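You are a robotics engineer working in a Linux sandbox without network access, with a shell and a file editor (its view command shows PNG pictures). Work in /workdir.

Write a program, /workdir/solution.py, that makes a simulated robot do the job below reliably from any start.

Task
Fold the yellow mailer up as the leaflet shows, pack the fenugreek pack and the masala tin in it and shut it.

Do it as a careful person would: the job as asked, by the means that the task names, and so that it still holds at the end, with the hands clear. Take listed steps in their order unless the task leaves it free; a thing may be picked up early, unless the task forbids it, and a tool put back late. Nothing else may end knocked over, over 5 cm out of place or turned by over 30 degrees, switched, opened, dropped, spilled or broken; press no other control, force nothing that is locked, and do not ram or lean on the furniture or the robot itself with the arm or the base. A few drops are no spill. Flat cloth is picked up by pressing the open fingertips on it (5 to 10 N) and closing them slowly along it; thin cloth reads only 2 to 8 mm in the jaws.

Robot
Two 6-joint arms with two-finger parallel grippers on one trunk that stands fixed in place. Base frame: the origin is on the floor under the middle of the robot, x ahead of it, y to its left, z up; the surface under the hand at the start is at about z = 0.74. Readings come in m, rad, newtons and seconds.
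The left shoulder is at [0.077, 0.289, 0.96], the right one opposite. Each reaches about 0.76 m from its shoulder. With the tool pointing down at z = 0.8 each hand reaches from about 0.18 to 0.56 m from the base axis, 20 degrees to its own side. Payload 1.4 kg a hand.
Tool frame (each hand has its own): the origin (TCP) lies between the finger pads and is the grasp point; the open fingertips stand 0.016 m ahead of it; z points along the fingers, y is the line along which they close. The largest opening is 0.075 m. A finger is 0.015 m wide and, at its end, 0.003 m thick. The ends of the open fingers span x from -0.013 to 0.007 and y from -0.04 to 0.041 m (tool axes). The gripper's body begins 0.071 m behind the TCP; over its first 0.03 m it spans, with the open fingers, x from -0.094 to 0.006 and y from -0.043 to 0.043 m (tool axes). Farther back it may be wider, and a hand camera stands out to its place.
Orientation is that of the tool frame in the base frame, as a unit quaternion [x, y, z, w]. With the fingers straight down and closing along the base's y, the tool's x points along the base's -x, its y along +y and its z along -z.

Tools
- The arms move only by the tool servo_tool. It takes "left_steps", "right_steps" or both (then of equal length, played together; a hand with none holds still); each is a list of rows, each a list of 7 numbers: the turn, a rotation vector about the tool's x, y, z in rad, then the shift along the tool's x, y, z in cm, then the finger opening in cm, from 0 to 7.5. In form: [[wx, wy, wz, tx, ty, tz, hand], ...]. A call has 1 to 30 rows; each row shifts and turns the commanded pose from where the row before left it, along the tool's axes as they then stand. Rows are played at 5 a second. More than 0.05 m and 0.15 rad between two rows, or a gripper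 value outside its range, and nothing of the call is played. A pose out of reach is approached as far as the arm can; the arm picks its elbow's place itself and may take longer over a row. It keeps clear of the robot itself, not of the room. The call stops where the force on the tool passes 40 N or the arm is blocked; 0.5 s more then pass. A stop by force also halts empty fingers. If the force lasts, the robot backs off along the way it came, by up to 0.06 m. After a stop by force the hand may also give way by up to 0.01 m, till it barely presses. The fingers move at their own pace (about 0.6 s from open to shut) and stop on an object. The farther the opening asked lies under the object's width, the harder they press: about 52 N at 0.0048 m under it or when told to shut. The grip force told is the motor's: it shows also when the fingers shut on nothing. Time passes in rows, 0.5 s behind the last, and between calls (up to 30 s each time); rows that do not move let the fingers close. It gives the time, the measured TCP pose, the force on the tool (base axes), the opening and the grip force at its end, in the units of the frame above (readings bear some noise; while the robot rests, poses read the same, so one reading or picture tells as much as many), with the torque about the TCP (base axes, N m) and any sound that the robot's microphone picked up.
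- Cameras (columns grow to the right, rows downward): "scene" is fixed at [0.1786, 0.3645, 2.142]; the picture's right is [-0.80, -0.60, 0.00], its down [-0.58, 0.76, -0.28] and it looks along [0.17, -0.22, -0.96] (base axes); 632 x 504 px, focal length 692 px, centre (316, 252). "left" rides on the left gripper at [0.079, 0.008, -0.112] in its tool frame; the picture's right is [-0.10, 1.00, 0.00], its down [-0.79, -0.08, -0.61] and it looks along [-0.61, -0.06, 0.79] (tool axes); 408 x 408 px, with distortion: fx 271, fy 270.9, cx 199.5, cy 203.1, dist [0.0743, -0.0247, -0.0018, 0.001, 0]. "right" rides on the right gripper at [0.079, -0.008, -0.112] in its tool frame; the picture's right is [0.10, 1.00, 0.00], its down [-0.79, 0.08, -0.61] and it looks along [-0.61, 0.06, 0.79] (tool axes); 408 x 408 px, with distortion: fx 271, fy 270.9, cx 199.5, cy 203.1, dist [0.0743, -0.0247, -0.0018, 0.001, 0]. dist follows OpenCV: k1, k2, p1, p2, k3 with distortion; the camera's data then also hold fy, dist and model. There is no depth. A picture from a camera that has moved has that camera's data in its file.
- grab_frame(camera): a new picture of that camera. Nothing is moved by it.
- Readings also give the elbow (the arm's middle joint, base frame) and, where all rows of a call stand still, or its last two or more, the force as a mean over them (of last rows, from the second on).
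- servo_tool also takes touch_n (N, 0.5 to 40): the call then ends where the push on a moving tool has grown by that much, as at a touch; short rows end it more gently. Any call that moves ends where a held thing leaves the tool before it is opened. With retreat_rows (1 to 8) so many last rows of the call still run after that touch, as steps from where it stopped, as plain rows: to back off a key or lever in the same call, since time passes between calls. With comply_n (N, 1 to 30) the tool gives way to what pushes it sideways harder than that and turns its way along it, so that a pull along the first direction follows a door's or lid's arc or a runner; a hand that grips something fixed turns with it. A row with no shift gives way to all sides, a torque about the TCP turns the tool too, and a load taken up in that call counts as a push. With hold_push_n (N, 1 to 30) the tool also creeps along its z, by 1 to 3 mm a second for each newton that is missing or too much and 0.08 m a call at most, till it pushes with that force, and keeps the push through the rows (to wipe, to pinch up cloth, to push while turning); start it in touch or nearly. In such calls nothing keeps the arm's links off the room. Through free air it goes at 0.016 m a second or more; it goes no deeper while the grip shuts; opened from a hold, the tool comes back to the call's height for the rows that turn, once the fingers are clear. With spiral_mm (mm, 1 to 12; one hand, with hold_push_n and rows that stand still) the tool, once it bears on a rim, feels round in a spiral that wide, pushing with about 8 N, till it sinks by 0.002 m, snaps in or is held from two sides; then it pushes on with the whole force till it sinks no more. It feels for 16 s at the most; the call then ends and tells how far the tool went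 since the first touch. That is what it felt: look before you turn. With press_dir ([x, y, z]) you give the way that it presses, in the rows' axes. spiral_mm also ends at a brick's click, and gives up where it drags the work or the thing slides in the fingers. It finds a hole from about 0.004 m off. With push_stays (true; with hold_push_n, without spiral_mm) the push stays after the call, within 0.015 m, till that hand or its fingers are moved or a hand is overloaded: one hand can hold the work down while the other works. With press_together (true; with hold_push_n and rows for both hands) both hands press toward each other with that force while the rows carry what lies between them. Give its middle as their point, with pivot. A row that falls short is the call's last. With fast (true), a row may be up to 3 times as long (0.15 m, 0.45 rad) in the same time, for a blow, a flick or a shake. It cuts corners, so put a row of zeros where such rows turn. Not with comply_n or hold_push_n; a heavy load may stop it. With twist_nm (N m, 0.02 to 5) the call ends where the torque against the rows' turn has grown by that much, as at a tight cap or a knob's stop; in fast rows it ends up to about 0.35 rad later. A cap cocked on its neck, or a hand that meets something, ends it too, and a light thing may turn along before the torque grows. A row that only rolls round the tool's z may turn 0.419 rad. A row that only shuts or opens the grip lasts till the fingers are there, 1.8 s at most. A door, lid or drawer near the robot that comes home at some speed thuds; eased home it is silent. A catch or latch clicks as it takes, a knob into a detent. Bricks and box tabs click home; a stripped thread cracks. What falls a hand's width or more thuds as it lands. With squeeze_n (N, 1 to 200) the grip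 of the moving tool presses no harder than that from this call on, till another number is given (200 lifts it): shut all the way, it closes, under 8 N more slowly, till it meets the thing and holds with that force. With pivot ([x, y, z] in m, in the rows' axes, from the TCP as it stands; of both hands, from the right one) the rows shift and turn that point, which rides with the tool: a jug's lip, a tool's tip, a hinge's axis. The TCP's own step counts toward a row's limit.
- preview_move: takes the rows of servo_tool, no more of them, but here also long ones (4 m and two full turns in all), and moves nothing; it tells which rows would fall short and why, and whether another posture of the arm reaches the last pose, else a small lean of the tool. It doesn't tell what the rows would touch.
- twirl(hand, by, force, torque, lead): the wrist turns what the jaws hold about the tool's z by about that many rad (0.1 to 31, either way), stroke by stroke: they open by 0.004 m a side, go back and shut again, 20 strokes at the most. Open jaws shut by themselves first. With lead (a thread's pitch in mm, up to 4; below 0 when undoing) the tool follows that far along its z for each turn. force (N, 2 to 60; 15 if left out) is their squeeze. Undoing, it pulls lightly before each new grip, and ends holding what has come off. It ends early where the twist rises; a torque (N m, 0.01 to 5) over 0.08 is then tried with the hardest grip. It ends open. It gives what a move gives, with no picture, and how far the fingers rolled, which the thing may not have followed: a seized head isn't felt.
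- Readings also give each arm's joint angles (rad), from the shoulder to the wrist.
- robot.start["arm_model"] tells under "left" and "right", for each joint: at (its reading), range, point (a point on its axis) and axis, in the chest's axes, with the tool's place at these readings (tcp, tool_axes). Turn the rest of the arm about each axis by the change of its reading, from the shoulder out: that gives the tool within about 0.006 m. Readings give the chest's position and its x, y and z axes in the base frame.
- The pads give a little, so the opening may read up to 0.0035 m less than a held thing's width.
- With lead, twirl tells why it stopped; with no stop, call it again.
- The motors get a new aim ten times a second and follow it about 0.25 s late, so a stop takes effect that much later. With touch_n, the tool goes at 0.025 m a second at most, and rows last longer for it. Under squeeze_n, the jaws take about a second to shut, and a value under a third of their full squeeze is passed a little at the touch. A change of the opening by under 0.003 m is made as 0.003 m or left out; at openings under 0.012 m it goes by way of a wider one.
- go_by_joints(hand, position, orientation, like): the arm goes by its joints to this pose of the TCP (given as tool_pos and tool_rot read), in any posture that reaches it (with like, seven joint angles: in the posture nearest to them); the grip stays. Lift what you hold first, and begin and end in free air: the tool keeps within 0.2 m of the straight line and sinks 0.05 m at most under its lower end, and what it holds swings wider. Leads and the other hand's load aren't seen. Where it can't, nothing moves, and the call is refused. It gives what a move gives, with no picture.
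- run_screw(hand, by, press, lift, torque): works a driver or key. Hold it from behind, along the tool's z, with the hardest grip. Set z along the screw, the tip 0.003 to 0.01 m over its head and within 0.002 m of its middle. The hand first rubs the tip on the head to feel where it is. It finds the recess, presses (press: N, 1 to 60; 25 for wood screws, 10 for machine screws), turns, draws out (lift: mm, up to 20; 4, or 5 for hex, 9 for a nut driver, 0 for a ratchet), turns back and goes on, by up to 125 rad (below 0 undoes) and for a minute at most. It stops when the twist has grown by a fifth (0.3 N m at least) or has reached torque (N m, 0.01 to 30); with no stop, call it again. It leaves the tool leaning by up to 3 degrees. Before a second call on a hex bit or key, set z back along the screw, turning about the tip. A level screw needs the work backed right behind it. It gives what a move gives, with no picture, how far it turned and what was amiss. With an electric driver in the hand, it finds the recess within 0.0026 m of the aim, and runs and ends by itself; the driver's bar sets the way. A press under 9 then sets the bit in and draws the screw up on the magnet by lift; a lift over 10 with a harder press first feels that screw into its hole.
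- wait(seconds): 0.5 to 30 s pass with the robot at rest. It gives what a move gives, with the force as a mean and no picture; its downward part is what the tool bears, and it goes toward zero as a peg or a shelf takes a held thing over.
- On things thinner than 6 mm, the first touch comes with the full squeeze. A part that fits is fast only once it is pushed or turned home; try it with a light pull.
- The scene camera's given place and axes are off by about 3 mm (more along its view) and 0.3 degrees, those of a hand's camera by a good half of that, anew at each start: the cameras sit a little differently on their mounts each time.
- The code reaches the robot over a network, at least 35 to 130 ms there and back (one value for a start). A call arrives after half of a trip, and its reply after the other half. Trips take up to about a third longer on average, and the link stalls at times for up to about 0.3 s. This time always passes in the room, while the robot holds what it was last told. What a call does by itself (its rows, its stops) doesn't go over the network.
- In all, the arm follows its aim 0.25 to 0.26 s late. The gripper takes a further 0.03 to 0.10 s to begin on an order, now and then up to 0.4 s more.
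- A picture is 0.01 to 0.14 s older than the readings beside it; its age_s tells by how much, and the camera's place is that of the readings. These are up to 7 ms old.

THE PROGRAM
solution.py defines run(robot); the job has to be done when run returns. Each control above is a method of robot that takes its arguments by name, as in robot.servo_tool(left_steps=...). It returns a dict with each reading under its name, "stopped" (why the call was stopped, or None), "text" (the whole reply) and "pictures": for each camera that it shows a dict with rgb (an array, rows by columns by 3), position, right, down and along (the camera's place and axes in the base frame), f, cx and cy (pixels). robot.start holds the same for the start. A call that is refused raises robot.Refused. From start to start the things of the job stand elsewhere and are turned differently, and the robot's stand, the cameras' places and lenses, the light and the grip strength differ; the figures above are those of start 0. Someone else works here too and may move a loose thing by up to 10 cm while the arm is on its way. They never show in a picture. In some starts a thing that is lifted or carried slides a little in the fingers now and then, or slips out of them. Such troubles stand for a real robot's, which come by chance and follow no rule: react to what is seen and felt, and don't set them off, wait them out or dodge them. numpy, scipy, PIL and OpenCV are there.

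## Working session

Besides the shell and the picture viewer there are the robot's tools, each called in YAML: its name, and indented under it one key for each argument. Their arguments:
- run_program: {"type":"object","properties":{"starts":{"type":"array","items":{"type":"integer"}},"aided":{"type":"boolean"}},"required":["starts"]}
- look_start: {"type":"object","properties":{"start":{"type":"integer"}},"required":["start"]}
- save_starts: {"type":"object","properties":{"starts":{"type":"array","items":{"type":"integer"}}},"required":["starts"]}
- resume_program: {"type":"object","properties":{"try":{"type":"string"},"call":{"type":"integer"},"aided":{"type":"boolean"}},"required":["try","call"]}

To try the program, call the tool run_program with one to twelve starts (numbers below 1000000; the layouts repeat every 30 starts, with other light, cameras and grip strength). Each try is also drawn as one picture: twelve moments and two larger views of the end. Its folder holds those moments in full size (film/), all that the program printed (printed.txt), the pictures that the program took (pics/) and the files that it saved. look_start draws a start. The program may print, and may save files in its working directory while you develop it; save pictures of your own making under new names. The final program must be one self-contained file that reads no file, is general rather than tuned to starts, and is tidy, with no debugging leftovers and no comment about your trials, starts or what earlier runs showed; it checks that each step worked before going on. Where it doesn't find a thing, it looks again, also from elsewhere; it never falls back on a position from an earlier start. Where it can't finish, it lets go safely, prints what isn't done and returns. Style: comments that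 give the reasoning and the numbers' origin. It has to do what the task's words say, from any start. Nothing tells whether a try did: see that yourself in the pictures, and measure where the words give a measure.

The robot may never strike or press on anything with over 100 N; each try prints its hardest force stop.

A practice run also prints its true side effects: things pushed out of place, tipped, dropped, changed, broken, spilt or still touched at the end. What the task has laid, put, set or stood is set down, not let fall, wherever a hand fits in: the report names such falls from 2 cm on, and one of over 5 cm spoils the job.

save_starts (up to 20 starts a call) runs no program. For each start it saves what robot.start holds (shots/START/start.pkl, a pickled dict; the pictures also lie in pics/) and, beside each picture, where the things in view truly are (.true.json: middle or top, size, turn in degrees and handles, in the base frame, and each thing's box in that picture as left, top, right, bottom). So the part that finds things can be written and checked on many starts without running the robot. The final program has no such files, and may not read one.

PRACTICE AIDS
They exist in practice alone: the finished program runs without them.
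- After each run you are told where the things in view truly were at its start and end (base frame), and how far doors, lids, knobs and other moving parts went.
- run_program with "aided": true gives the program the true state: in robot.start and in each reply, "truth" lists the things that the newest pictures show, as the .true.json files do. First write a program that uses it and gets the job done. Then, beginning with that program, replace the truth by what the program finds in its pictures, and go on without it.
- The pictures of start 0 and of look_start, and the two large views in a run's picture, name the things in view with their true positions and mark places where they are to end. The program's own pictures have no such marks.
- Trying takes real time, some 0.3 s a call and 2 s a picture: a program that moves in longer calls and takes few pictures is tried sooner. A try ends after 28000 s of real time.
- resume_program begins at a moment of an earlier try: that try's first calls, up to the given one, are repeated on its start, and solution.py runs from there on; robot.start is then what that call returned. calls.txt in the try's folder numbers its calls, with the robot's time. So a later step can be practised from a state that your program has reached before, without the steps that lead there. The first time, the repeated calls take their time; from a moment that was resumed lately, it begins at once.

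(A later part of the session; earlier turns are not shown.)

```bash
cd /workdir; cat src/c_motion.py; cat src/d_watch.py
```

```text
# ---------------------------------------------------------------- moving the arms
FRICTION = np.array([7, 21, 16, 12, 15, 14]) / 1000
SWEEP = np.array([350, 350, 300, 200, 170, 90])
NO_FORCE = np.zeros(3)


def joint_distance(a, b):
    return np.linalg.norm((a - b) * SWEEP, axis=-1)


class Hand:
    """One arm.  goal: the joint angles it should rest at; aim: those it is told, which lie beyond the goal by the
    joints' friction and by the give that makes the wanted force."""

    def __init__(self, side, reading):
        self.side, self.opening = side, reading[side + '_gripper_width'] * 1000
        self.fault, self.doubt = np.zeros(9), np.diag(np.square([1.2, 1.2, 1.2, 2.5, 2.5, 2.5, 6, 6, 1.5]))
        self.twist, self.offset = np.eye(3), np.zeros(3)
        self.seat, self.seats, self.load, self.sighted = np.zeros(3), [], np.zeros((0, 3)), False
        self.read(reading)
        self.restart()

    def read(self, reading):
        self.angles = [float(angle) for angle in reading[self.side + '_joint angles']]
        self.q = joints_of(self.side, reading)
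        self.width = reading[self.side + '_gripper_width'] * 1000
        self.force = np.array(reading[self.side + '_ft_force'])
        self.read_pose = frame(Rotation.from_quat(reading[self.side + '_tool_rot']).as_matrix(),
                               np.array(reading[self.side + '_tool_pos']) * 1000)

    def restart(self):
        self.aim, self.goal, self.give = self.q, self.q, np.zeros(6)

    def placed(self, q):
        """Where the tool and the links truly are at these readings."""
        pose, points = forward(self.side, q + np.radians(self.fault[:6]))
        return frame(self.twist @ pose[..., :3, :3], pose[..., :3, 3] + self.fault[6:] + self.offset), points + self.fault[6:]

    def pose(self):
        return self.placed(self.q)[0]

    def roughly(self, pose):
        q = backward(self.side, shift(-self.fault[6:]) @ pose)[0] - np.radians(self.fault[:6])
        return q, np.minimum(q - LOW, HIGH - q).min(-1)

    def joints_for(self, pose):
        return self.roughly(frame(self.twist.T @ pose[:3, :3], pose[:3, 3] - self.offset))

    def effects(self):
        """How the tool turns (degrees) and shifts (mm) with each fault."""
        axes, anchors = hinges(self.side, self.q)
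        return np.block([[axes.T, np.zeros((3, 3))], [np.radians(np.cross(axes, self.pose()[:3, 3] - anchors)).T, np.eye(3)]])

    def spread(self):
        return self.effects() @ self.doubt @ self.effects().T + np.diag(np.square([0.5] * 3 + [2] * 3))

    def learn(self, error, left):
        """A picture has shown the tool off by this error, but for the covariance left.  What the faults can explain
        of it holds everywhere; the rest holds around here."""
        pose, spread, self.sighted = self.pose(), self.spread(), True
        gain = self.doubt @ self.effects().T @ np.linalg.inv(spread)
        self.fault = self.fault + gain @ error
        self.doubt = self.doubt - gain @ (spread - left) @ gain.T + np.diag(np.square([0.04] * 6 + [0.2] * 3))
        now = self.pose()
        self.twist = from_rotvec(np.radians(error[:3])) @ pose[:3, :3] @ now[:3, :3].T @ self.twist
        self.offset = self.offset + pose[:3, 3] + error[3:] - now[:3, 3]

    def track(self, stops, point, step, swing):
        """(joints, opening, give) row by row; the tool's point goes straight from stop to stop."""
        pose, opening, give, out = self.placed(self.goal)[0], self.opening, self.give, []
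        for target, wanted, force in stops:
            wanted = opening if wanted is None else wanted
            a, b = moved(pose, point), moved(target, point)
            rotvec = to_rotvec(pose[:3, :3].T @ target[:3, :3])
            low = moved(target, finger_points(wanted))[:, 2].min() < TABLE + 15
            count = int(np.ceil(max(np.linalg.norm(b - a) / step, np.linalg.norm(rotvec) / swing,
                                    low * (a - b)[2] / 8, 1)))
            for part in np.arange(1, count + 1) / count:
                q, margin = self.joints_for(frame(pose[:3, :3] @ from_rotvec(rotvec * part), a + (b - a) * part)
                                            @ shift(-np.asarray(point)))
                if margin < -0.02:
                    raise Trouble(f'the {self.side} arm does not reach there')
                share = min(1, 14 / (softness(self.side, q) * np.linalg.norm(force) + 1e-6))
                out.append((q, opening + (wanted - opening) * part,
                            give * (1 - part) + levers(self.side, q, point) @ force * share / STIFFNESS * part))
            pose, opening, give = target, wanted, out[-1][2]
        return out

    def rows(self, track):
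        """A joint that moves is led by its friction; the lead builds up within the first few mrad."""
        rows = []
        for q, opening, give in track:
            lead = self.aim - self.goal - self.give
            lead = np.clip(lead + 8 * (q + give - self.goal - self.give),
                           np.minimum(lead, -FRICTION), np.maximum(lead, FRICTION))
            self.goal, self.give, self.opening = q, give, opening
            rows += self.rows_to(q + give + lead)
        return rows

    def rows_to(self, aim):
        aim = np.clip(aim, LOW + 0.004, HIGH - 0.004)
        start, end = forward(self.side, self.aim)[0], forward(self.side, aim)[0]
        rotvec, way = to_rotvec(start[:3, :3].T @ end[:3, :3]), end[:3, 3] - start[:3, 3]
        count = int(np.ceil(max(np.linalg.norm(way) / 49, np.linalg.norm(rotvec) / 0.148, 1)))
        self.aim = aim
        return [[*map(float, rotvec / count), *map(float, way @ start[:3, :3] @ from_rotvec(rotvec * i / count) / count / 10),
                 float(np.clip(self.opening / 10, 0, 7.5))] for i in range(count)]


class Rig:
    """Both arms, and what is known of the things around them."""

    def __init__(self, robot):
        self.robot = robot
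        self.hands = {side: Hand(side, robot.start) for side in SIDES}
        self.box, self.angles, self.loose = np.eye(4), dict.fromkeys(NAMES, 0), set()
        self.ground, self.eye, self.holds, self.clicks = None, None, {}, 0
        self.random = np.random.default_rng(0)

    def heard(self, reply):
        self.clicks += reply['text'].count('click')
        for hand in self.hands.values():
            hand.read(reply)

    def play(self, hand, rows, hold=2, **options):
        rows = rows + [[0.] * 6 + [float(np.clip(hand.opening / 10, 0, 7.5))]] * hold
        for i in range(0, len(rows), 30):
            try:
                reply = self.robot.servo_tool(**{hand.side + '_steps': rows[i:i + 30]}, **options)
            except self.robot.Refused as refusal:
                self.start_afresh(hand)
                raise Trouble(f'the {hand.side} arm refused: {refusal}') from refusal
            self.heard(reply)
            if reply['stopped'] or 'out of reach' in reply['text']:
                self.start_afresh(hand)
                if reply['stopped']:
                    self.resume(self.hands[other(hand.side)])
                why = reply['stopped'] or 'out of reach'
                raise (Slip if 'left the tool' in why else Trouble)(f'the {hand.side} arm was stopped: {why}')

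    def start_afresh(self, hand):
        """Rows are steps from the robot's own aim, which is unknown after a stop or a row that fell short.  A move to
        a given pose, here the one that the arm is in, makes it known again."""
        hand.restart()
        pose = forward(hand.side, hand.q)[0]
        with suppress(self.robot.Refused):
            self.heard(self.robot.go_by_joints(hand=hand.side, position=list(pose[:3, 3] / 1000), like=hand.angles,
                                               orientation=list(Rotation.from_matrix(pose[:3, :3]).as_quat())))

    def resume(self, hand):
        """A stop makes the robot drop its aim for the resting arm too; one that holds the box takes its own up again."""
        aim, goal, give = hand.aim, hand.goal, hand.give
        self.start_afresh(hand)
        if hand.side in self.holds:
            hand.goal, hand.give = goal, give
            self.heard(self.robot.servo_tool(**{hand.side + '_steps': hand.rows_to(aim)}))

    def move(self, hand, stops, point=TIP, step=30, swing=0.09, hold=2, **options):
        """stops: poses in the floor's frame, or (pose, opening), or (pose, opening, force in the floor's axes)."""
        stops = [(*stop, NO_FORCE)[:3] if isinstance(stop, tuple) else (stop, None, NO_FORCE) for stop in stops]
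        stops = [(self.box @ pose, opening, self.box[:3, :3] @ force) for pose, opening, force in stops]
        self.play(hand, hand.rows(hand.track(stops, point, step, swing)), hold, **options)

    def wait(self, seconds):
        for part in np.diff(np.linspace(0, seconds, int(np.ceil(seconds / 30)) + 1)):
            self.heard(self.robot.wait(seconds=float(part)))

    def at(self, hand):
        return inverse(self.box) @ hand.pose()

    def settle(self, hand, within=1.5, point=TIP):
        """Take up what the joints lack of their goal; one that has to turn back first crosses its friction."""
        way = np.sign(hand.aim - hand.goal - hand.give)
        for more in np.arange(7) * 0.4:
            lack = hand.goal - hand.q
            if np.linalg.norm(lack @ levers(hand.side, hand.q, point)) * 1000 < within + more:
                return
            lack *= abs(lack) > 0.0012
            back = (lack != 0) & (np.sign(lack) != way)
            way = np.where(lack != 0, np.sign(lack), way)
            self.play(hand, hand.rows_to(hand.aim + lack + back * way * FRICTION * 1.1), 1)

    def shortfall(self, hand):
        """The further force (floor's axes) that it would take to bring the fingertips to their goal."""
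        arms = levers(hand.side, hand.q, TIP)
        return np.linalg.solve(arms.T @ (arms / STIFFNESS[:, None]), (hand.goal - hand.q) @ arms) @ self.box[:3, :3]

    def insist(self, hand, way, first, last, most, **options):
        """Follow a way from one of its keys to another, half a key at a time, each time adding most of the force that
        was lacking.  That force turns with the card that is pushed."""
        push = NO_FORCE
        for step in np.arange(first, last, 0.5):
            stops = [way.at(step + more) for more in (0.125, 0.25, 0.375, 0.5)]
            with suppress(Slip):
                self.move(hand, [(pose, opening, axes @ push) for pose, opening, axes, _ in stops], step=12, hold=0, **options)
            push = push + 0.6 * self.shortfall(hand) @ stops[-1][2]
            push *= most / max(np.linalg.norm(push), most)

    def rocks(self):
        """With the back wall only a little bent, the blank may rock onto its lid or its floor whenever it is let go."""
        return bool(self.loose) and 8 < self.angles['back wall'] < 45

    def withdraw(self, hand, pose, way):
        """As far from a pose along a way (floor's axes) as the arm goes."""
        ends = shift(np.outer(np.linspace(0, 1, 9), way)) @ pose
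        free = (hand.roughly(self.box @ ends)[1] > 0.03) & (trunk_gap(self.box @ ends) > 3)
        self.move(hand, [ends[max(np.argmin(np.r_[True, free[1:], False]) - 1, 0)]], hold=0)

    def room(self, hand, q, things, openings):
        """Clearance (mm) of an arm in these postures from things (a tree of points), table, trunk and the other arm."""
        pose, points = hand.placed(q)
        local = moved(inverse(pose), things.data).astype(np.float32)
        hull = moved(pose, np.vstack([CORNERS, finger_points(openings.max()), hand.load]))
        lowest = np.minimum(hull[..., 2] - TABLE, self.ground.above(hull)).min(-1)
        links, load = things.query(bones(points)[:, 6:])[0].min(-1), things.query(moved(pose, hand.load))[0].min(-1, initial=99)
        return np.minimum.reduce([np.minimum(body_gap(local), finger_gap(local, openings[:, None])).min(-1), lowest, load - 5,
                                  links - LINK, trunk_gap(pose) + 5, np.minimum(q - LOW, HIGH - q).min(-1) * 300,
                                  arms_gap(hand.side, q, self.hands[other(hand.side)].q)])

    def route(self, hand, end, opening):
        """Straight legs in joint space to a posture.  Trees of legs grow from both ends till they meet, first toward
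        postures that back off from the ends, then at random.  The room asked for grows from what there is at the
        ends to 20 mm, or to less where no such way turns up."""
        tilts = (0, self.angles['back wall']) if self.rocks() else (self.angles['floor'],)
        things = moved(self.box, np.vstack([cloud({**self.angles, 'floor': tilt}) for tilt in tilts]))
        things = cKDTree(np.vstack([things[things[:, 2] > TABLE + 4], (0, 0, 0)]))
        ends = np.array([hand.goal, end])
        least = np.r_[[self.room(hand, q[None], things, np.array([width]))[0] for q, width in zip(ends, (hand.opening, opening))]]

        def advance(a, b, wanted):
            """The free postures on the leg from a to b, and whether they are all of it."""
            q = np.linspace(a, b, int(joint_distance(a, b) / 20) + 2)[1:]
            far = joint_distance(q[:, None], ends)
            asked = np.minimum(wanted, (np.minimum(least * wanted / 28, least - 4) + wanted / 200 * far).min(-1))
            widths = np.interp(far[:, 0] / (far.sum(1) + 1e-6), (0.3, 0.7), (hand.opening, opening))
            for first in range(0, len(q), 8):
                some = slice(first, first + 8)
                tight = self.room(hand, q[some], things, widths[some]) < asked[some]
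                if tight.any():
                    return list(q[:max(first + tight.argmax() - 1, 0)]), False
            return list(q), True

        def grow(tree, target, wanted):
            way = min(tree, key=lambda way: joint_distance(way[-1], target))
            more, there = advance(way[-1], target, wanted)
            tree += [way + more] * bool(more)
            return way + more, there

        def shortened(way, wanted):
            legs, at = [], 0
            while at < len(way) - 1:
                at = next((i for i in range(len(way) - 1, at + 1, -2) if advance(way[at], way[i], wanted)[1]), at + 1)
                legs.append(way[at])
            return legs

        poses, trees = forward(hand.side, ends)[0], [[[q]] for q in ends]
        vias = backward(hand.side, np.concatenate([poses] + [backed for far in (50, 110) for backed in
                                                             (poses @ shift(-far * Z), shift(far * Z) @ poses)]))[0]
        for i in range(1200):
            wanted, side = (20, 12, 7, 7)[i // 300], i % 2
            via = vias[i] if i < len(vias) else ends[0] + (end - ends[0]) * self.random.random() + self.random.normal(0, 60 + i % 300, 6) / SWEEP
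            way = grow(trees[side], via, wanted)[0]
            rest, there = grow(trees[1 - side], way[-1], wanted)
            if there:
                return shortened((way + rest[-2::-1])[::1 - 2 * side], wanted)
        raise Trouble(f'no free way for the {hand.side} arm')

    def travel(self, hand, pose, opening, pace=1.0, squeeze=200, tries=2):
        """Through free air to a pose in the base frame; the jaws change midway."""
        hand.twist, hand.offset = np.eye(3), np.zeros(3)
        end, margin = hand.joints_for(pose)
        if margin < 0:
            raise Trouble(f'the {hand.side} arm does not reach there')
        if arms_gap(hand.side, end, self.hands[other(hand.side)].q) < 0:
            raise Trouble(f'the {other(hand.side)} arm is in the way')
        track, start = [], hand.goal
        for via in self.route(hand, end, opening):
            poses = forward(hand.side, np.linspace(start, via, 9))[0]
            count = max(np.linalg.norm(np.diff(poses[:, :3, 3], axis=0), axis=1).sum() / 42,
                        np.linalg.norm(np.diff(poses[:, :3, :3], axis=0), axis=(1, 2)).sum() / 0.18) / pace
            track += [*np.linspace(start, via, int(count) + 2)[1:], via]
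            start = via
        widths = np.interp(np.linspace(0, 1, len(track)), (0.3, 0.7), (hand.opening, opening))
        try:
            self.play(hand, hand.rows([(q, w, np.zeros(6)) for q, w in zip(track, widths)]), 1, squeeze_n=squeeze)
        except Trouble as trouble:
            if not tries or 'out of reach' not in str(trouble):
                raise
            self.travel(hand, pose, opening, pace / 2, squeeze, tries - 1)
        if tries and joint_distance(hand.q, hand.goal) > 13:
            note('desync', joint_distance(hand.q, hand.goal))
            self.start_afresh(hand)
            self.travel(hand, pose, opening, pace, squeeze, tries - 1)


# ---------------------------------------------------------------- keeping track of the box
FRONT, BACK = 'front wall', 'back wall'
LONG = ('floor', BACK, 'lid')
ROLLED = [(90, 90, 90), (78, 80, 80), (66, 75, 70)] + [(outer, top, inner) for outer in (4, 18, 32, 42, 52, 62) for top, inner in (
    (22, 3), (38, 5), (38, 25), (38, 45), (38, 66), (52, 20), (52, 60))]


class Watch(Rig):
    """Finds the box's place and the angles of its creases.  known: the angles at the last survey; loose: the creases
    that have been worked on since."""

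    def __init__(self, robot):
        super().__init__(robot)
        self.known, self.clutter, self.packed = dict(self.angles), 0, set()

    def expect(self, changes):
        self.angles.update(changes)
        self.loose |= set(changes)

    def angle(self, *names):
        return float(sum(self.angles[name] for name in names))

    def locked(self, side):
        return self.angle(side + ' wall top', side + ' inner wall') > 165 and self.angle(side + ' outer wall') > 84

    def view(self, camera):
        picture, hand = self.robot.grab_frame(camera=camera)['pictures'][camera], self.hands.get(camera)
        view = View(picture, self.hands.values(), hand)
        if not hand:
            view.card *= 1 - self.clutter
        elif hand.width > 60 and (seat := seat_of(view)) is not None:
            hand.seats.append(seat)
            hand.seat = np.median(hand.seats, axis=0)
            view = View(picture, self.hands.values(), hand)
        return view

    def options(self, name, angles, loose):
        """The states to choose from for a crease."""
        now = angles[name]
        if name == 'floor':
            lifted = np.arange(0, 58, 4) if BACK in loose else np.arange(-6, 7, 3) + angles[BACK]
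            return [{'floor': tilt, BACK: angle} for angle in lifted for tilt in {0, angle * (8 < angle < 58)}] * bool(min(lifted) < 50)
        if name in LONG:
            wide = np.arange(-10, 101, 4) if name in loose else np.arange(-15, 16, 3) + now
            return [{name: angle} for angle in wide] * bool(angles['floor'] == 0 and (name in loose or angles[BACK] > 8))
        if name.endswith('outer wall') and (name in loose or 8 < now < 80):
            names = [name.split()[0] + part for part in WALL_PARTS]
            raised = [(angle, *(angles[part] * (part not in loose) for part in names[1:])) for angle in range(0, 80, 7)]
            return [dict(zip(names, state)) for state in raised + ROLLED * (names[1] in loose)]
        if name in loose and not name.endswith(WALL_PARTS):
            return [{name: angle} for angle in range(-7, 106, 7)]
        return [{name: now + by} for by in (-14, -7, 7, 14)] * bool(name == FRONT and now > 15)

    def spreads(self, angles, bent):
        """A crease that has never been bent lies flat to within a degree, and a locked wall holds its ears square."""
        fixed = [side + part for side in SIDES for part in (*WALL_PARTS, ' front ear', ' back ear')
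                 if angles[side + ' wall top'] > 84 and angles[side + ' outer wall'] > 84]
        return [0.01 if name in fixed or (name == 'floor' and angles[name] == 0)
                else bent if abs(angles[name]) > 3 or (name == 'lid' and angles[BACK] > 50) else 1 for name in NAMES]

    def locate(self, views, place, angles, loose, far):
        """Silhouettes give the rough place and state, edges set the hands' cameras right, and then all is done again."""
        fit = Fit(views, place, angles)
        fit.slide(far, range(-far // 16 * 4, far // 4 + 1, 4))
        for closely in (False, True):
            for name in NAMES:
                if options := self.options(name, fit.angles(), loose):
                    fit.scan(options, closely and name not in LONG)
            if not closely:
                fit.slide(25, range(-4, 5, 2))
            reaches = (8, 6, 4, 3, 2, 2) if closely else (40, 30) * (not all(hand.sighted for hand in self.hands.values())) + (20, 14, 10, 6, 4, 3)
            fit.trust([6, 6, 2] + self.spreads(fit.angles(), 5 if closely else 3)).refine(reaches)
        return fit

    def survey(self, least=0.5):
        """Look with all three cameras.  A good fit meets 75 to 95 % of its edge points and a wrong one under 40 %; then
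        the search is widened, and carried on from the best so far."""
        views, fits = [self.view(camera) for camera in ('scene', *SIDES)], []
        bent = self.loose | {name for name in NAMES if abs(self.known[name]) > 3} | {FRONT, BACK}
        for angles, loose, far in ((self.angles, self.loose, 128), (self.known, self.loose, 32), (self.angles, self.loose, 16), (self.known, bent, 128),
                                   (None, bent, 32), (self.angles, bent, 256), (None, NAMES, 32)):
            best = max(fits, key=Fit.quality, default=None)
            if best and best.quality() > 0.68:
                break
            with suppress(Trouble):
                start = (best.x[:3], best.angles()) if best and not angles else (place_of(self.box), angles or self.angles)
                fits.append(self.locate(views, *start, loose, far))
        best = max(fits, key=Fit.quality, default=None)
        if best and best.quality() > least:
            self.adopt(best)
            return best

    def adopt(self, fit):
        self.box, self.angles, self.loose = lying(*fit.x[:3]), fit.angles(), set()
        self.angles['floor'] = self.angles[BACK] * (self.angles['floor'] > 4)
        for side in filter(self.locked, SIDES):
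            self.angles.update({side + part: 90 for part in (*WALL_PARTS, ' front ear', ' back ear')})
        self.known = dict(self.angles)
        for k, view in enumerate(fit.views):
            if view.rider and fit.quality(k) > 0.45:
                view.rider.learn(*fit.found_error(k))
            view.pose = fit.camera(k)
            self.take_stock(view)

    def follow(self, view, spreads, *searches):
        """The box as it is thought to be, drawn onto the edges in one picture with wider and wider searches; or None."""
        fits = []
        for reaches in searches:
            with suppress(Trouble):
                fits.append(Fit([view], place_of(self.box), self.angles).trust(spreads + self.spreads(self.angles, 4)).refine(reaches))
                if fits[-1].quality() > 0.75:
                    break
        best = max(fits, key=Fit.quality, default=None)
        if best and best.quality() > 0.47:
            self.box = lying(*best.x[:3])
            return best

    def look(self, hand):
        """A look before a hand goes to work.  The fixed camera tells where the box is now, since holding it may shift it
        by a centimetre and someone may have moved it; then the hand's own camera tells where the hand is."""
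        scene, before = self.view('scene'), self.box[:3, 3]
        found = self.follow(scene, [8, 8, 3], (6, 4, 3, 2, 2), (20, 16, 12, 9, 6, 4, 3, 2, 2))
        fit, card = Fit([scene], place_of(self.box), self.angles), scene.card > 0
        astray = (card > cv2.dilate(fit.silhouette(0, fit.panels()), disc(6))).sum() > 0.1 * card.sum() + 150
        if np.linalg.norm(self.box[:3, 3] - before) > 35 if found else astray:
            raise Trouble('the box has moved')
        fit = self.follow(self.view(hand.side), [1.5, 1.5, 0.7] if found else [3, 3, 1.2],
                         (24, 16, 10, 6, 4, 3, 2, 2), (60, 45, 30, 20, 14, 10, 6, 4, 3, 2))
        if fit:
            hand.learn(*fit.found_error(0))
        return fit

    def spot(self, name, camera, foot):
        """Pose of an item's underside as a camera shows it, or None."""
        score, place = find_item(self.view(camera), name, foot)
        return lying(*place) @ shift((foot - HALF) * Z) if score > SURE else None

    def take_stock(self, view):
        """An item is in the box once 4 square centimetres of its colour have shown between the walls."""
        spots = moved(self.box, flat(lattice((-86, -52), (86, 52), 4)) + 25 * Z)
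        eye, panels = view.pose[:3, 3], self.box @ folded(self.angles)
        spots = spots[first_hit(panels, eye, unit(spots - eye))[1] > np.linalg.norm(spots - eye, axis=1)]
        for name in ITEMS if len(spots) and all(map(self.locked, SIDES)) else ():
            if (sample(hue(view, name) * view.seen, view.pixels(spots)[None]) > 0.3).sum() * 4 ** 2 > 400:
                self.packed.add(name)
```

```bash
cd /workdir; for s in 108 92; do echo "### $s"; awk '/wing not folded/{f=1} f' runs/109_start$s/out.txt | grep -vE "settle|^plan|route" | cut -c1-150 | head -95; done
```

```text
### 108
-- right wing not folded 0
695 r 132 51 126 F 1 1 -1 w0 tilt2 RLW=19
696 r 134 32 117 F 4 0 -1 w0 tilt2 RLW=34
697 r 125 25 117 F 4 0 1 w0 tilt2 RLW=48
698 r 112 17 118 F 5 1 -1 w0 tilt2 FW=90 L=3 RLW=67
699 r 94 18 123 F 5 0 -1 w0 tilt2 L=-1 RLW=89
700 r 78 26 125 F 6 0 -1 w0 tilt1 L=-3 RLW=110
701 r 65 38 129 F 6 -2 -1 w0 B(-4 -1 0) FW=88 RLW=132
702 r 50 54 132 F 5 -3 -1 w0 B(-4 -1 0) L=-5 RLW=157
704 r 55 54 131 F 1 -2 1 w0 B(-4 -1 0) RLW=154
706 r 113 2 166 F 0 1 -2 w0 B(-4 -1 0) RLW=89
707 l -68 -66 89 F 1 -1 -2 w44 B(-4 -4 1) L=-1
712 == t=1394 [ 339.9  120.9 -113.5] q92 B(-3 -4 1)  f m
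-- left wing not folded 0
drag [ 339.9  120.9 -113.5] [ 360.  160. -105.]
716 look l [-4.3  0.2  0.2] q57 of 78
726 == t=1425 [ 359.   158.6 -106.2] q93   f m
738 l -138 57 124 F -3 3 -1 w0 tilt4 FW=90 LLW=8 L=4
739 l -135 40 123 F -3 3 -1 w0 tilt5 BW=91 LLW=21
740 l -122 26 124 F -4 3 -0 w0 tilt5 LLW=44 L=6
741 l -109 22 126 F -4 2 -0 w0 tilt4 LLW=67 L=4
742 l -101 25 128 F -5 2 -0 w0 tilt4 LLW=83 L=1
743 l -73 27 132 F -4 1 0 w0 FW=88 LLW=122 L=-2
744 l -67 37 127 F -3 2 0 w0 LLW=134
745 l -59 50 122 F -3 -2 2 w0 BW=89 LLW=152 L=-5
748 l -57 52 128 F -1 -0 -2 w0 LLW=154
749 l -116 9 167 F 1 0 -1 w0 LLW=88 L=-2
750 r 75 -76 82 F -2 0 -0 w44 B(18 -5 3) RWT=95 RIW=85
755 == t=1474 [ 349.8  137.9 -103.9] q94  !L~-9/-1 f m
-- flap not bent 0
drag [ 349.8  137.9 -103.9] [ 460.  200. -125.]
759 look l [-4.  -0.9  1.1] q58 of 64
763 l -15 -62 41 F -0 -1 0 w3 B(-4 -2 -0) FW=89
770 == t=1510 [ 456.6  198.7 -124.9] q89   f m
780 look r [-0.7 -2.   0. ] NOFIT
783 r 63 71 218 F 5 -2 -1 w2 tilt2 L=-4
784 r 62 31 181 F 2 -0 4 w2 B(-4 -1 1) FW=87 L=2 TF=91
786 r 62 47 204 F 4 -0 -1 w2 B(-4 -2 -0) L=-1 TF=52
788 l -57 -73 84 F -0 0 -1 w44 B(-4 -1 -0) FW=89 LWT=85 LIW=94
793 == t=1562 [ 460.2  197.3 -124.8] q88   f m
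-- lid not shut 0
drag [ 460.2  197.3 -124.8] [ 420.  320. -135.]
797 look l [ 0.1 -1.1  0. ] q47 of 62
798 l -43 -62 39 F -1 0 2 w44 
800 l -45 -61 40 F 0 -0 0 w3 
801 l -138 -157 40 F 3 -2 -0 w3 B(-85 -102 -10)
802 l -52 -71 85 F 1 1 -1 w44 B(-7 1 1)
806 == t=1586 [ 424.2  324.2 -134.2] q87   f m
811 l 5 58 212 F -0 -1 0 w42 
814 l -2 48 200 F -1 2 3 w52 L=3 TF=62
815 l -1 46 189 F -2 3 4 w52 TF=80
816 l 1 46 180 F -1 -1 5 w52 TF=90
817 l 1 47 167 F 3 -4 3 w46 TF=110
818 l 0 48 159 F -1 2 5 w41 TF=126
819 l -1 57 148 F 2 -5 1 w32 tilt3 L=1 TF=141
820 l 4 15 136 F -2 2 4 w32 B(5 -11 0) BW=91 L=14 TF=145
821 l 3 -13 106 F 0 -1 5 w32 B(5 -11 0) L=42 TF=146
822 l 3 -21 92 F -0 -1 5 w33 B(5 -11 0) L=54
823 l 3 -27 72 F -1 -1 6 w33 B(5 -11 0) L=69
824 l -2 -30 83 F 1 0 -0 w34 B(1 -13 0) L=64 TF=141
825 l -2 -34 84 F 0 -0 2 w34 B(0 -13 0) L=66 TF=138
826 l -5 -34 84 F 3 -4 6 w36 B(-2 -10 -2) TF=134
827 l -4 -35 85 F 3 -5 10 w40 B(-2 -10 -2) L=68 TF=126
828 l -5 -30 86 F 5 -7 13 w41 B(-3 -9 -2) tilt3 L=71
829 l -6 -34 81 F 4 -4 10 w47 B(-3 -4 -2) L=73 TF=111
830 l -5 -36 75 F -0 -2 16 w47 B(-4 -3 -2) L=77 TF=108
831 l -3 -31 70 F 0 -3 18 w47 tilt6 L=86
832 l -0 -32 63 F -2 -4 19 w48 tilt7 B=7 BW=89 L=92 TF=105
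833 wait tilt6 B=0
834 l -2 -50 82 F -0 1 -2 w43 B(-2 -8 -2) BW=91 L=79 TF=99
835 l 1 -54 174 F 1 0 -2 w43 B(-2 -8 -2)
839 == t=1644 [ 421.6  328.8 -135.5] q93  !LLW~72/89 !RLW~103/89 f m
-- left wing not folded 0
TROUBLE the card leaves no room for the hand
844 == t=1649 [ 421.4  328.6 -135.4] q95  !LLW~72/89 !RLW~103/89 f m
-- left wing not folded 1
TROUBLE the card leaves no room for the hand
849 == t=1655 [ 421.4  328.5 -135.4] q93  !LLW~72/89 !RLW~102/89 f m
-- left wing not folded 2
TROUBLE the card leaves no room for the hand
852 == t=1655 [ 421.4  328.8 -135.3] q94  !LLW~72/89 !RLW~102/89 f m
-- left wing not folded 3
TROUBLE the card leaves no room for the hand
855 == t=1655 [ 421.7  328.9 -135.3] q93  !LLW~72/89 !RLW~102/89 f m
-- left wing not folded 4
TROUBLE the card leaves no room for the hand
858 == t=1655 [ 421.7  328.9 -135.2] q94  !TF~90/99 !LLW~72/89 !RLW~102/89 f m
STAGE TROUBLE left wing not folded
861 == t=1655 [ 421.8  329.  -135.2] q93  !TF~89/99 !LLW~73/89 !RLW~101/89 f m
-- left wing not folded 0
TROUBLE the card leaves no room for the hand
864 == t=1655 [ 421.9  328.9 -135.2] q94  !TF~89/99 !LLW~73/89 !RLW~101/89 f m
-- left wing not folded 1
TROUBLE the card leaves no room for the hand
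867 == t=1655 [ 421.7  328.9 -135.2] q94  !TF~88/99 !LLW~73/89 !RLW~101/89 f m
### 92
-- right wing not folded 0
617 r 139 54 122 F 5 1 -0 w0 tilt2 BW=90 RLW=8 L=3
618 r 134 38 117 F 5 2 1 w0 tilt2 RLW=25 L=6
619 r 124 28 118 F 6 2 -1 w0 tilt2 RLW=43
620 r 109 21 120 F 6 1 0 w0 tilt2 RLW=68 L=1
621 r 98 24 121 F 7 2 -1 w0 tilt2 RLW=84 L=-1
622 r 80 36 128 F 8 1 -2 w0 B(-4 2 3) tilt2 RLW=114
623 r 61 46 131 F 7 1 -1 w0 B(-4 2 2) FW=87 RLW=136 L=-5
624 r 51 51 129 F 7 -0 -0 w0 B(-4 2 2) BW=89 RLW=150
628 r 114 -3 160 F 1 -0 -1 w0 B(-4 2 2) RLW=87 L=-2
634 == t=1175 [ 378.9  168.8 -124. ] q93   f m
-- left wing not folded 0
drag [ 378.9  168.8 -124. ] [ 360.  200. -105.]
640 l 32 -62 40 F -1 -1 0 w2 FW=89
646 == t=1206 [ 358.3  198.1 -106.7] q93   f m
659 l -135 76 120 F -3 4 -2 w0 tilt3 LLW=1
660 l -138 56 123 F -3 4 -0 w0 tilt4 BW=91 LLW=7 L=4
661 l -138 39 123 F -4 5 -0 w0 tilt6 FW=91 LLW=18 L=7
662 l -124 29 125 F -5 3 0 w0 tilt6 LLW=38
663 l -109 23 125 F -5 2 -0 w0 tilt5 LLW=66 L=4
664 l -101 26 127 F -5 2 -0 w0 tilt5 LLW=81 L=3
665 l -83 33 131 F -5 1 -1 w0 B(4 3 -2) tilt2 FW=88 LLW=111 L=-2
666 l -62 38 130 F -4 2 -0 w0 B(4 3 -2) tilt1 LLW=136 L=-3
667 l -57 53 129 F -2 -2 2 w0 B(4 3 -2) BW=89 LLW=151 L=-5
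671 l -119 10 168 F 1 1 -1 w0 B(4 3 -2) tilt1 LLW=88 L=-1
672 !! ['stopped in row 2 (right hand): the force on the tool passed its limit at 40 N (the readings are from after the stop); the commanded pose is n
674 r 67 -68 22 F -0 -1 0 w25 B(11 -0 -0) RWT=92 RIW=88
TROUBLE the right arm was stopped: stopped in row 2 (right hand): the force on the tool passed its limit at 40 N (the readings are from after the stop
681 == t=1275 [364.5  92.1 -73.4] q84 FW=89 RLW=53 !RLW~92/53 f m
-- flap not bent 0
694 r 61 68 225 F -1 -1 0 w2 tilt2 L=-3
695 r 60 36 182 F 0 -4 4 w2 FW=87 BW=87 L=-1 TF=91
697 r 62 51 206 F -2 -0 0 w2 L=-4 TF=54
698 r 108 51 209 F -0 1 -1 w26 tilt1 BW=89 L=-1 TF=52
699 l -54 -72 88 F 0 2 -2 w44 FW=89
705 == t=1329 [365.1  93.9 -71.8] q85  !RLW~92/54 f m
-- lid not shut 0
710 l -1 55 215 F -1 1 2 w44 
712 l 2 47 204 F 0 1 3 w50 L=2 TF=59
713 l 0 44 184 F 3 4 4 w53 TF=84
714 l -1 43 178 F -0 -1 5 w50 TF=91
715 l 2 47 167 F -3 -4 2 w47 B(3 5 2) L=4 TF=105
716 l 2 50 155 F 1 0 3 w41 B(3 6 2) TF=124
717 !! ['stopped in row 4 (left hand): the held thing left the tool; the commanded pose is now the measured one']
719 l 3 50 153 F -1 0 2 w33 B(3 6 2) TF=132
720 l 4 18 141 F 2 2 4 w33 B(3 6 2) BW=91 L=21 TF=134
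721 l 8 11 136 F 0 4 10 w34 B(5 1 0) tilt2 RWT=96 RIW=85 L=25 TF=153
722 l 7 8 139 F -1 5 15 w34 B(4 -1 1) tilt4 RLW=50 TF=164
723 l 9 -6 137 F -4 2 26 w38 B(6 -19 1) tilt4 RLW=46 L=27 TF=172
724 l 10 -3 131 F -3 0 13 w37 B(6 -20 1) RLW=42 TF=160
725 l 16 -7 115 F -1 3 8 w35 B(6 -20 1) RLW=39 TF=151
726 l 18 -18 96 F -1 1 5 w36 B(9 -39 1) TF=146
727 l 17 -15 98 F -2 -1 10 w39 B(9 -39 1) RLW=53 L=20 TF=142
728 l 17 -13 100 F -2 -2 14 w41 B(9 -39 1) L=16 TF=140
729 l 17 -11 101 F -4 -4 18 w42 B(9 -39 1) L=14
730 l 14 -13 96 F -1 -1 25 w42 B(9 -39 1) RWT=94
731 l 11 -12 92 F 1 -2 27 w42 B(9 -39 1) tilt3 L=18
732 l 11 -8 90 F -2 -2 30 w42 B(8 -39 1) tilt7 B=7 L=24
733 wait B(8 -38 1) tilt7 BW=90
734 l 19 -20 104 F -1 2 4 w42 B(7 -47 -2) B=0 BW=91 L=12
735 l -5 -53 171 F 1 1 -4 w42 B(-7 -91 2) tilt3 L=4 TF=138
739 == t=1391 [307.2 121.5 -64. ] q85 L=12 TF=99 !RLW~107/54 f m
-- flap not bent 0
drag [307.2 121.5 -64. ] [400. 200. -85.]
743 look l [ 0.4  4.8 -0.6] q56 of 80
753 == t=1418 [394.6 191.4 -84.9] q91  !RLW~102/54 f m
763 look r [ 2.8 -2.6  0.7] q58 of 95
764 r 69 8 168 F 3 -3 2 w45 tilt1 RLW=136 L=9
767 r 64 6 169 F 1 -1 -1 w2 RLW=88 TF=102
769 r 61 45 184 F 3 -3 4 w2 BW=87 RLW=73 L=-6 TF=98
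771 r 63 62 210 F -0 -1 -0 w2 L=-9 TF=62
772 r 113 64 190 F -1 3 -1 w26 BW=89 RLW=65 L=-2 TF=79
773 l -67 -65 89 F 1 -0 -1 w44 LWT=95 LIW=85
778 == t=1484 [398.6 193.9 -83.9] q84  !RLW~88/65 f m
-- lid not shut 0
drag [398.6 193.9 -83.9] [420. 160. -55.]
783 l 43 -65 40 F -1 -0 2 w43 
785 l 47 -60 41 F -1 -0 -0 w2 
786 l 105 -14 41 F -4 -4 -0 w2 B(38 18 28)
787 l 52 -69 86 F -0 0 -1 w44 
793 == t=1516 [421.  158.5 -56.1] q84   f m
798 l -3 52 196 F -2 0 1 w57 
802 l -1 48 186 F 2 4 2 w54 TF=87
803 l -1 48 182 F 3 4 2 w54 TF=92
804 l -1 46 177 F -1 -1 2 w51 L=0 TF=96
805 l 0 43 167 F -3 -5 -1 w45 TF=108
806 l 1 45 156 F 2 2 2 w42 L=2 TF=125
807 l 0 48 150 F -3 -4 1 w32 TF=136
808 l -2 17 136 F 2 3 2 w33 B(-2 -7 0) BW=91 L=14 TF=144
809 l 3 3 127 F -1 1 9 w33 B(2 -24 -3) L=23 TF=164
810 !! ['stopped in row 2 (left hand): the held thing left the tool; the commanded pose is now the measured one']
812 l 2 8 131 F -0 1 1 w33 B(2 -24 -3) TF=169
813 l 6 -8 136 F -5 1 28 w43 B(5 -25 -2) tilt8 B=8 RWT=96 RLW=63 TF=172
814 l 14 -3 129 F -0 4 12 w36 B(10 -35 -6) B=0
815 !! ['stopped in row 4 (left hand): the held thing left the tool; the commanded pose is now the measured one']
```

```bash
cd /workdir; for s in 84 87 88 90; do echo "### $s"; awk '/lid not shut/{f=1} f' runs/109_start$s/out.txt | grep -vE "settle|route|look|drag" | cut -c1-110 | tail -n 25; done; echo; tail -n 32 runs/109_start92/out.txt | cut -c1-110; grep -n "PANELS\b" -A32 src/a_geometry.py | sed -n 1,60p
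```

```text
### 84
plan 1.40 right room 13 [0 60 217 h-1 l30,1]
709 r 3 58 215 F 6 -1 -3 w43 
711 r -1 49 200 F -6 -0 3 w49 L=3 TF=63
712 r -2 44 188 F -6 -0 3 w52 L=6 TF=79
713 r -2 42 178 F -3 -2 5 w50 TF=89
714 r -2 41 171 F -2 -2 5 w47 TF=100
715 r -3 45 165 F 0 -1 7 w41 TF=113
716 r -4 52 154 F -1 -2 6 w32 tilt2 L=4 TF=132
717 r -5 14 148 F 2 1 2 w32 BW=91 L=18
718 r -5 -15 122 F 5 2 3 w33 L=42
719 r -3 -25 101 F 4 2 3 w33 B(3 5 1) L=58 TF=129
720 r 0 -29 76 F 4 2 3 w33 B(6 12 1) L=74 TF=126
721 r -0 -31 75 F -5 -4 2 w34 B(6 12 1) L=77 TF=112
722 r 2 -35 72 F -5 -1 1 w33 B(6 12 1) L=82 TF=97
723 r 3 -39 68 F -6 -1 1 w36 B(6 12 1) L=86 TF=93
724 r 4 -41 64 F -5 -0 2 w40 B(6 12 1) L=89 TF=90
725 r 4 -44 63 F -4 -1 2 w43 B(6 12 1) L=91 TF=89
726 r 4 -44 64 F -3 1 4 w43 B(6 12 1)
727 r 5 -44 61 F -1 -0 10 w43 B(6 12 1)
728 r 7 -44 59 F 1 -0 13 w43 B(6 12 1)
729 r 7 -44 59 F 2 0 13 w43 B(6 12 1)
731 r 2 -51 72 F 1 0 -2 w43 B(6 12 1)
732 r -2 -51 167 F 1 1 -2 w43 B(6 12 1)
737 == t=1478 [ 421.9  104.8 -134.6] q93  !TF~105/89 !LLW~78/92 !RLW~74/89 f m
DONE
### 87
plan 1.40 right room 14 [0 56 214 h-2 l30,2]
679 r 1 54 213 F -0 -1 2 w45 
683 r 1 46 205 F -6 1 3 w52 L=2 TF=60
684 r -0 45 191 F -6 1 4 w52 TF=78
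685 r -1 43 180 F 0 -0 5 w50 L=4 TF=88
686 r -5 46 173 F 0 -0 4 w46 B(-8 5 -2) TF=97
687 r -6 49 165 F -1 -1 5 w41 B(-8 5 -2) TF=112
688 r -6 54 151 F 2 -1 4 w32 B(-8 5 -2) TF=137
689 r -4 13 144 F 0 1 3 w32 B(-5 -5 -2) BW=91 L=17
690 r -5 -20 117 F 3 2 3 w32 B(-5 -5 -2) L=44
691 r -5 -30 98 F 4 2 4 w32 B(-5 -5 -2) L=58 TF=134
692 r -3 -36 76 F 5 2 4 w32 L=73 TF=132
693 r -4 -38 74 F -6 -2 2 w33 L=77 TF=118
694 r -1 -43 70 F -7 -2 2 w34 L=82 TF=104
695 r -1 -45 66 F -6 -1 1 w37 L=86 TF=93
696 r -0 -48 64 F -5 -1 2 w40 L=88 TF=91
697 r -1 -49 63 F -5 -0 2 w40 L=91 TF=89
698 r -1 -50 64 F -5 0 3 w43 
699 r 1 -50 61 F -0 1 7 w43 
700 r 3 -49 59 F -2 -0 14 w43 
701 r 3 -49 59 F -3 -1 14 w43 
703 r 3 -56 71 F 0 0 -2 w43 
704 r 1 -56 166 F 2 1 -2 w43 
709 == t=1316 [ 442.9   78.4 -136.7] q94  !RLW~98/90 f m
DONE
### 88
desync 15.062050833771343
758 r 1 59 213 F 2 0 1 w44 
763 r -0 47 200 F -6 1 2 w53 L=3 TF=64
764 r -1 47 189 F -6 1 5 w53 TF=78
765 r -1 44 182 F 0 -0 4 w50 TF=86
766 r -0 43 170 F 0 -1 5 w47 L=5 TF=101
767 r -3 47 160 F 0 -2 5 w41 B(-6 2 -1) TF=119
768 r -7 54 158 F 1 -1 6 w32 B(-10 8 -4) TF=126
769 r -8 14 146 F -0 -1 4 w33 B(-8 4 -4) BW=91 L=21 TF=131
770 r -9 -17 118 F 4 2 4 w33 B(-7 4 -4) L=47 TF=130 RLW=88
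771 r -7 -28 96 F 2 0 3 w33 B(-5 7 -4) L=63 TF=127
772 r -6 -32 81 F 4 1 4 w32 B(-4 8 -4) L=73 TF=125
773 r 0 -35 71 F -5 -3 2 w33 B(2 9 -3) L=81 TF=106
774 r 1 -39 71 F -4 -1 0 w33 B(4 9 -3) L=84 TF=96
775 r 2 -41 68 F -6 -1 2 w36 B(4 9 -3) L=86 TF=94
776 r 2 -43 63 F -5 -1 1 w39 B(4 9 -3) L=90 TF=89
777 r 2 -45 63 F -5 -0 2 w42 B(4 9 -3)
778 r 2 -45 65 F -5 0 3 w42 B(4 9 -3)
779 r 3 -45 62 F 0 0 11 w42 B(4 9 -3)
780 r 5 -44 60 F 1 -1 16 w42 B(4 9 -3)
781 r 5 -44 60 F 2 1 16 w42 B(4 9 -3)
783 r 3 -53 71 F 0 -0 -2 w42 B(3 8 -3)
784 r 1 -52 170 F 0 1 -1 w42 B(3 8 -3)
789 == t=1495 [ 422.4   70.4 -138.3] q97  !LLW~73/89 !RLW~74/89 f m
DONE
### 90
plan 1.36 right room 14 [0 59 216 h-1 l30,1]
823 r 2 56 216 F 7 -0 -2 w44 
828 r 1 46 200 F -5 0 3 w51 L=4 TF=65
829 r -0 46 189 F -6 -0 4 w54 TF=79
830 r -0 43 179 F -5 -1 5 w51 L=6 TF=89
831 r -3 44 170 F -1 -1 5 w45 TF=102
832 r -6 49 162 F -2 -2 5 w40 B(-3 5 -1) L=3 TF=117
833 r -6 53 157 F 0 -1 6 w31 B(-3 5 -1) TF=129
834 r -7 19 146 F 6 1 2 w32 B(-3 4 -2) BW=91 L=19 TF=133
835 r -6 -11 123 F 5 3 4 w32 B(-1 4 -1) L=42
836 r -4 -23 100 F 4 3 3 w32 B(1 6 -1) L=59 TF=130
837 r -2 -29 81 F 3 1 1 w32 B(2 7 -1) L=72 TF=128
838 r 0 -32 73 F -7 -4 1 w34 B(5 10 -1) L=80 TF=108
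839 r 2 -34 73 F -7 -2 1 w34 B(6 10 -1) L=82 TF=97
840 r 2 -37 71 F -6 -2 2 w37 B(6 10 -1) L=84 TF=95
841 r 3 -40 69 F -6 -1 1 w40 B(6 10 -1) L=87 TF=92
842 r 3 -43 64 F -6 -1 1 w40 B(6 10 -1) L=91 TF=89
843 r 3 -43 65 F -5 1 4 w43 B(6 11 -1)
844 r 5 -43 61 F 0 -0 11 w43 B(6 11 -1)
845 r 6 -44 60 F 1 0 15 w43 B(6 11 -1)
846 r 6 -44 60 F 2 0 14 w43 B(6 11 -1)
848 r 1 -46 71 F 1 -0 -2 w43 B(6 11 -1)
849 r -1 -46 168 F 6 1 -1 w43 B(6 11 -1)
854 == t=1531 [ 425.3  108.7 -135.8] q94  !LLW~77/92 !RLW~75/92 f m
DONE

879 r 66 25 121 F 7 1 -0 w0 tilt2 RLW=132 L=6
880 r 57 41 122 F -1 -3 1 w0 tilt2 RLW=154 L=4
881 r 54 42 125 F -0 -2 -0 w0 tilt2 RLW=156
884 r 126 -23 141 F -4 -1 -0 w0 tilt2 RLW=90 L=7
891 == t=1702 [ 421.5  193.7 -124.5] q91   f m
-- lid not shut 0
plan 1.70 left room 29 [0 32 185 h0 l-0,-5]
895 l 0 31 184 F -1 0 1 w60 
896 l -1 29 179 F -2 4 1 w56 
897 l 0 29 177 F -2 4 2 w54 TF=96
898 l 0 31 172 F 2 -4 0 w51 L=9 TF=100
899 l 0 30 163 F 1 -5 -1 w48 TF=110
900 l 1 29 151 F -1 1 2 w41 L=12 TF=126
901 l 0 35 147 F 2 -5 0 w32 L=10 TF=137
902 l 4 5 131 F -1 4 1 w32 B(3 -8 -0) BW=91 L=21 TF=144
903 l 3 -12 114 F -0 1 3 w32 B(3 -8 -0) L=38 TF=146
904 l 3 -21 94 F -0 -1 5 w32 B(3 -8 -0) L=52
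905 l 4 -29 72 F -0 -0 4 w32 B(3 -8 -0) L=71
906 l -5 -28 84 F 0 1 -0 w36 B(-5 -8 1) L=62 TF=139
907 !! ['stopped in row 4 (left hand): the held thing left the tool; the commanded pose is now the measured on
909 l -6 -25 91 F 0 -1 1 w34 B(-7 -5 -0) L=60
910 l -7 -28 86 F 0 0 2 w37 B(-7 2 -0) L=66 TF=127
911 l -7 -32 85 F -1 -4 8 w39 B(-7 1 -0) L=68 TF=124
912 l -7 -37 79 F -1 -4 6 w43 B(-7 -0 -0) L=73 TF=113
913 l -7 -35 83 F -1 -5 10 w43 B(-7 1 -0) L=72
914 l -6 -45 59 F -2 1 9 w43 B(-6 -2 -0) FW=90 L=92 TF=103
915 l -6 -45 58 F -2 0 14 w43 B(-6 -2 -0)
916 l -6 -45 57 F -2 2 20 w43 B(-6 -2 -0)
918 l 1 -55 79 F 0 -1 -1 w43 B(-6 -3 -0)
919 l 1 -55 174 F -1 -0 -1 w43 B(-6 -3 -0)
923 == t=1758 [ 422.9  200.2 -125.4] q94  !TF~88/103 !LLW~105/89 f m
DONE
243:PANELS = blank()
244:NAMES = list(PANELS)
245-INDEX = {name: i for i, name in enumerate(NAMES)}
246:OUTLINE = {name: anticlockwise(panel[3]) for name, panel in PANELS.items()}
247-OUTWARD = {name: unit(np.roll(p, -1, 0) - p)[:, ::-1] * (1, -1) for name, p in OUTLINE.items()}
248-
249-
250-def flat(p):
251-    p = np.asarray(p, float)
252-    return np.concatenate([p, np.zeros(p.shape[:-1] + (1,))], -1)
253-
254-
255-def crease(name):
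256-    """A point on a panel's crease, the direction away from it and the axis it folds up about."""
257:    point, out = flat(PANELS[name][1]), flat(PANELS[name][2])
258-    return point, out, np.cross(out, Z)
259-
260-
261-def outside(name, p):
262-    """How far points of the flat blank lie outside a panel (below 0: inside)."""
263-    return (p[..., :2] @ OUTWARD[name].T - (OUTWARD[name] * OUTLINE[name]).sum(1)).max(-1)
264-
265-
266-def folded(angles):
267-    """Every panel's frame in the box's."""
268-    poses = []
269-    for name in NAMES:
270-        point, _, axis = crease(name)
271:        poses.append((poses[INDEX[PANELS[name][0]]] if poses else np.eye(4)) @ turn(axis, angles.get(name, 0), point))
272-    return np.array(poses)
273-
274-
275-def rim(outline, step):
276-    """Points along an outline and its outward normals there."""
277-    points, normals = [], []
278-    for a, b in zip(outline, np.roll(outline, -1, 0)):
279-        count = int(np.ceil(np.linalg.norm(b - a) / step))
280-        points += [a + (b - a) * (i + 0.5) / count for i in range(count)]
281-        normals += [unit(b - a)[::-1] * (1, -1)] * count
282-    return flat(points), flat(normals)
283-
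284-
285-def dots(name):
286-    inner = lattice(OUTLINE[name].min(0), OUTLINE[name].max(0), 15)
287-    return np.vstack([flat(OUTLINE[name]), rim(OUTLINE[name], 8)[0], flat(inner[outside(name, inner) < -5])])
288-
289-
290-DOTS = np.vstack([dots(name) for name in NAMES])
291-DOT_PANEL = np.concatenate([np.full(len(dots(name)), i) for i, name in enumerate(NAMES)])
292-
293-
294-def carried(poses, panels, points):
295-    return (poses[panels, :3, :3] @ points[..., None])[..., 0] + poses[panels, :3, 3]
296-
297-
298-def cloud(angles):
299-    return carried(folded(angles), DOT_PANEL, DOTS)
300-
301-
```

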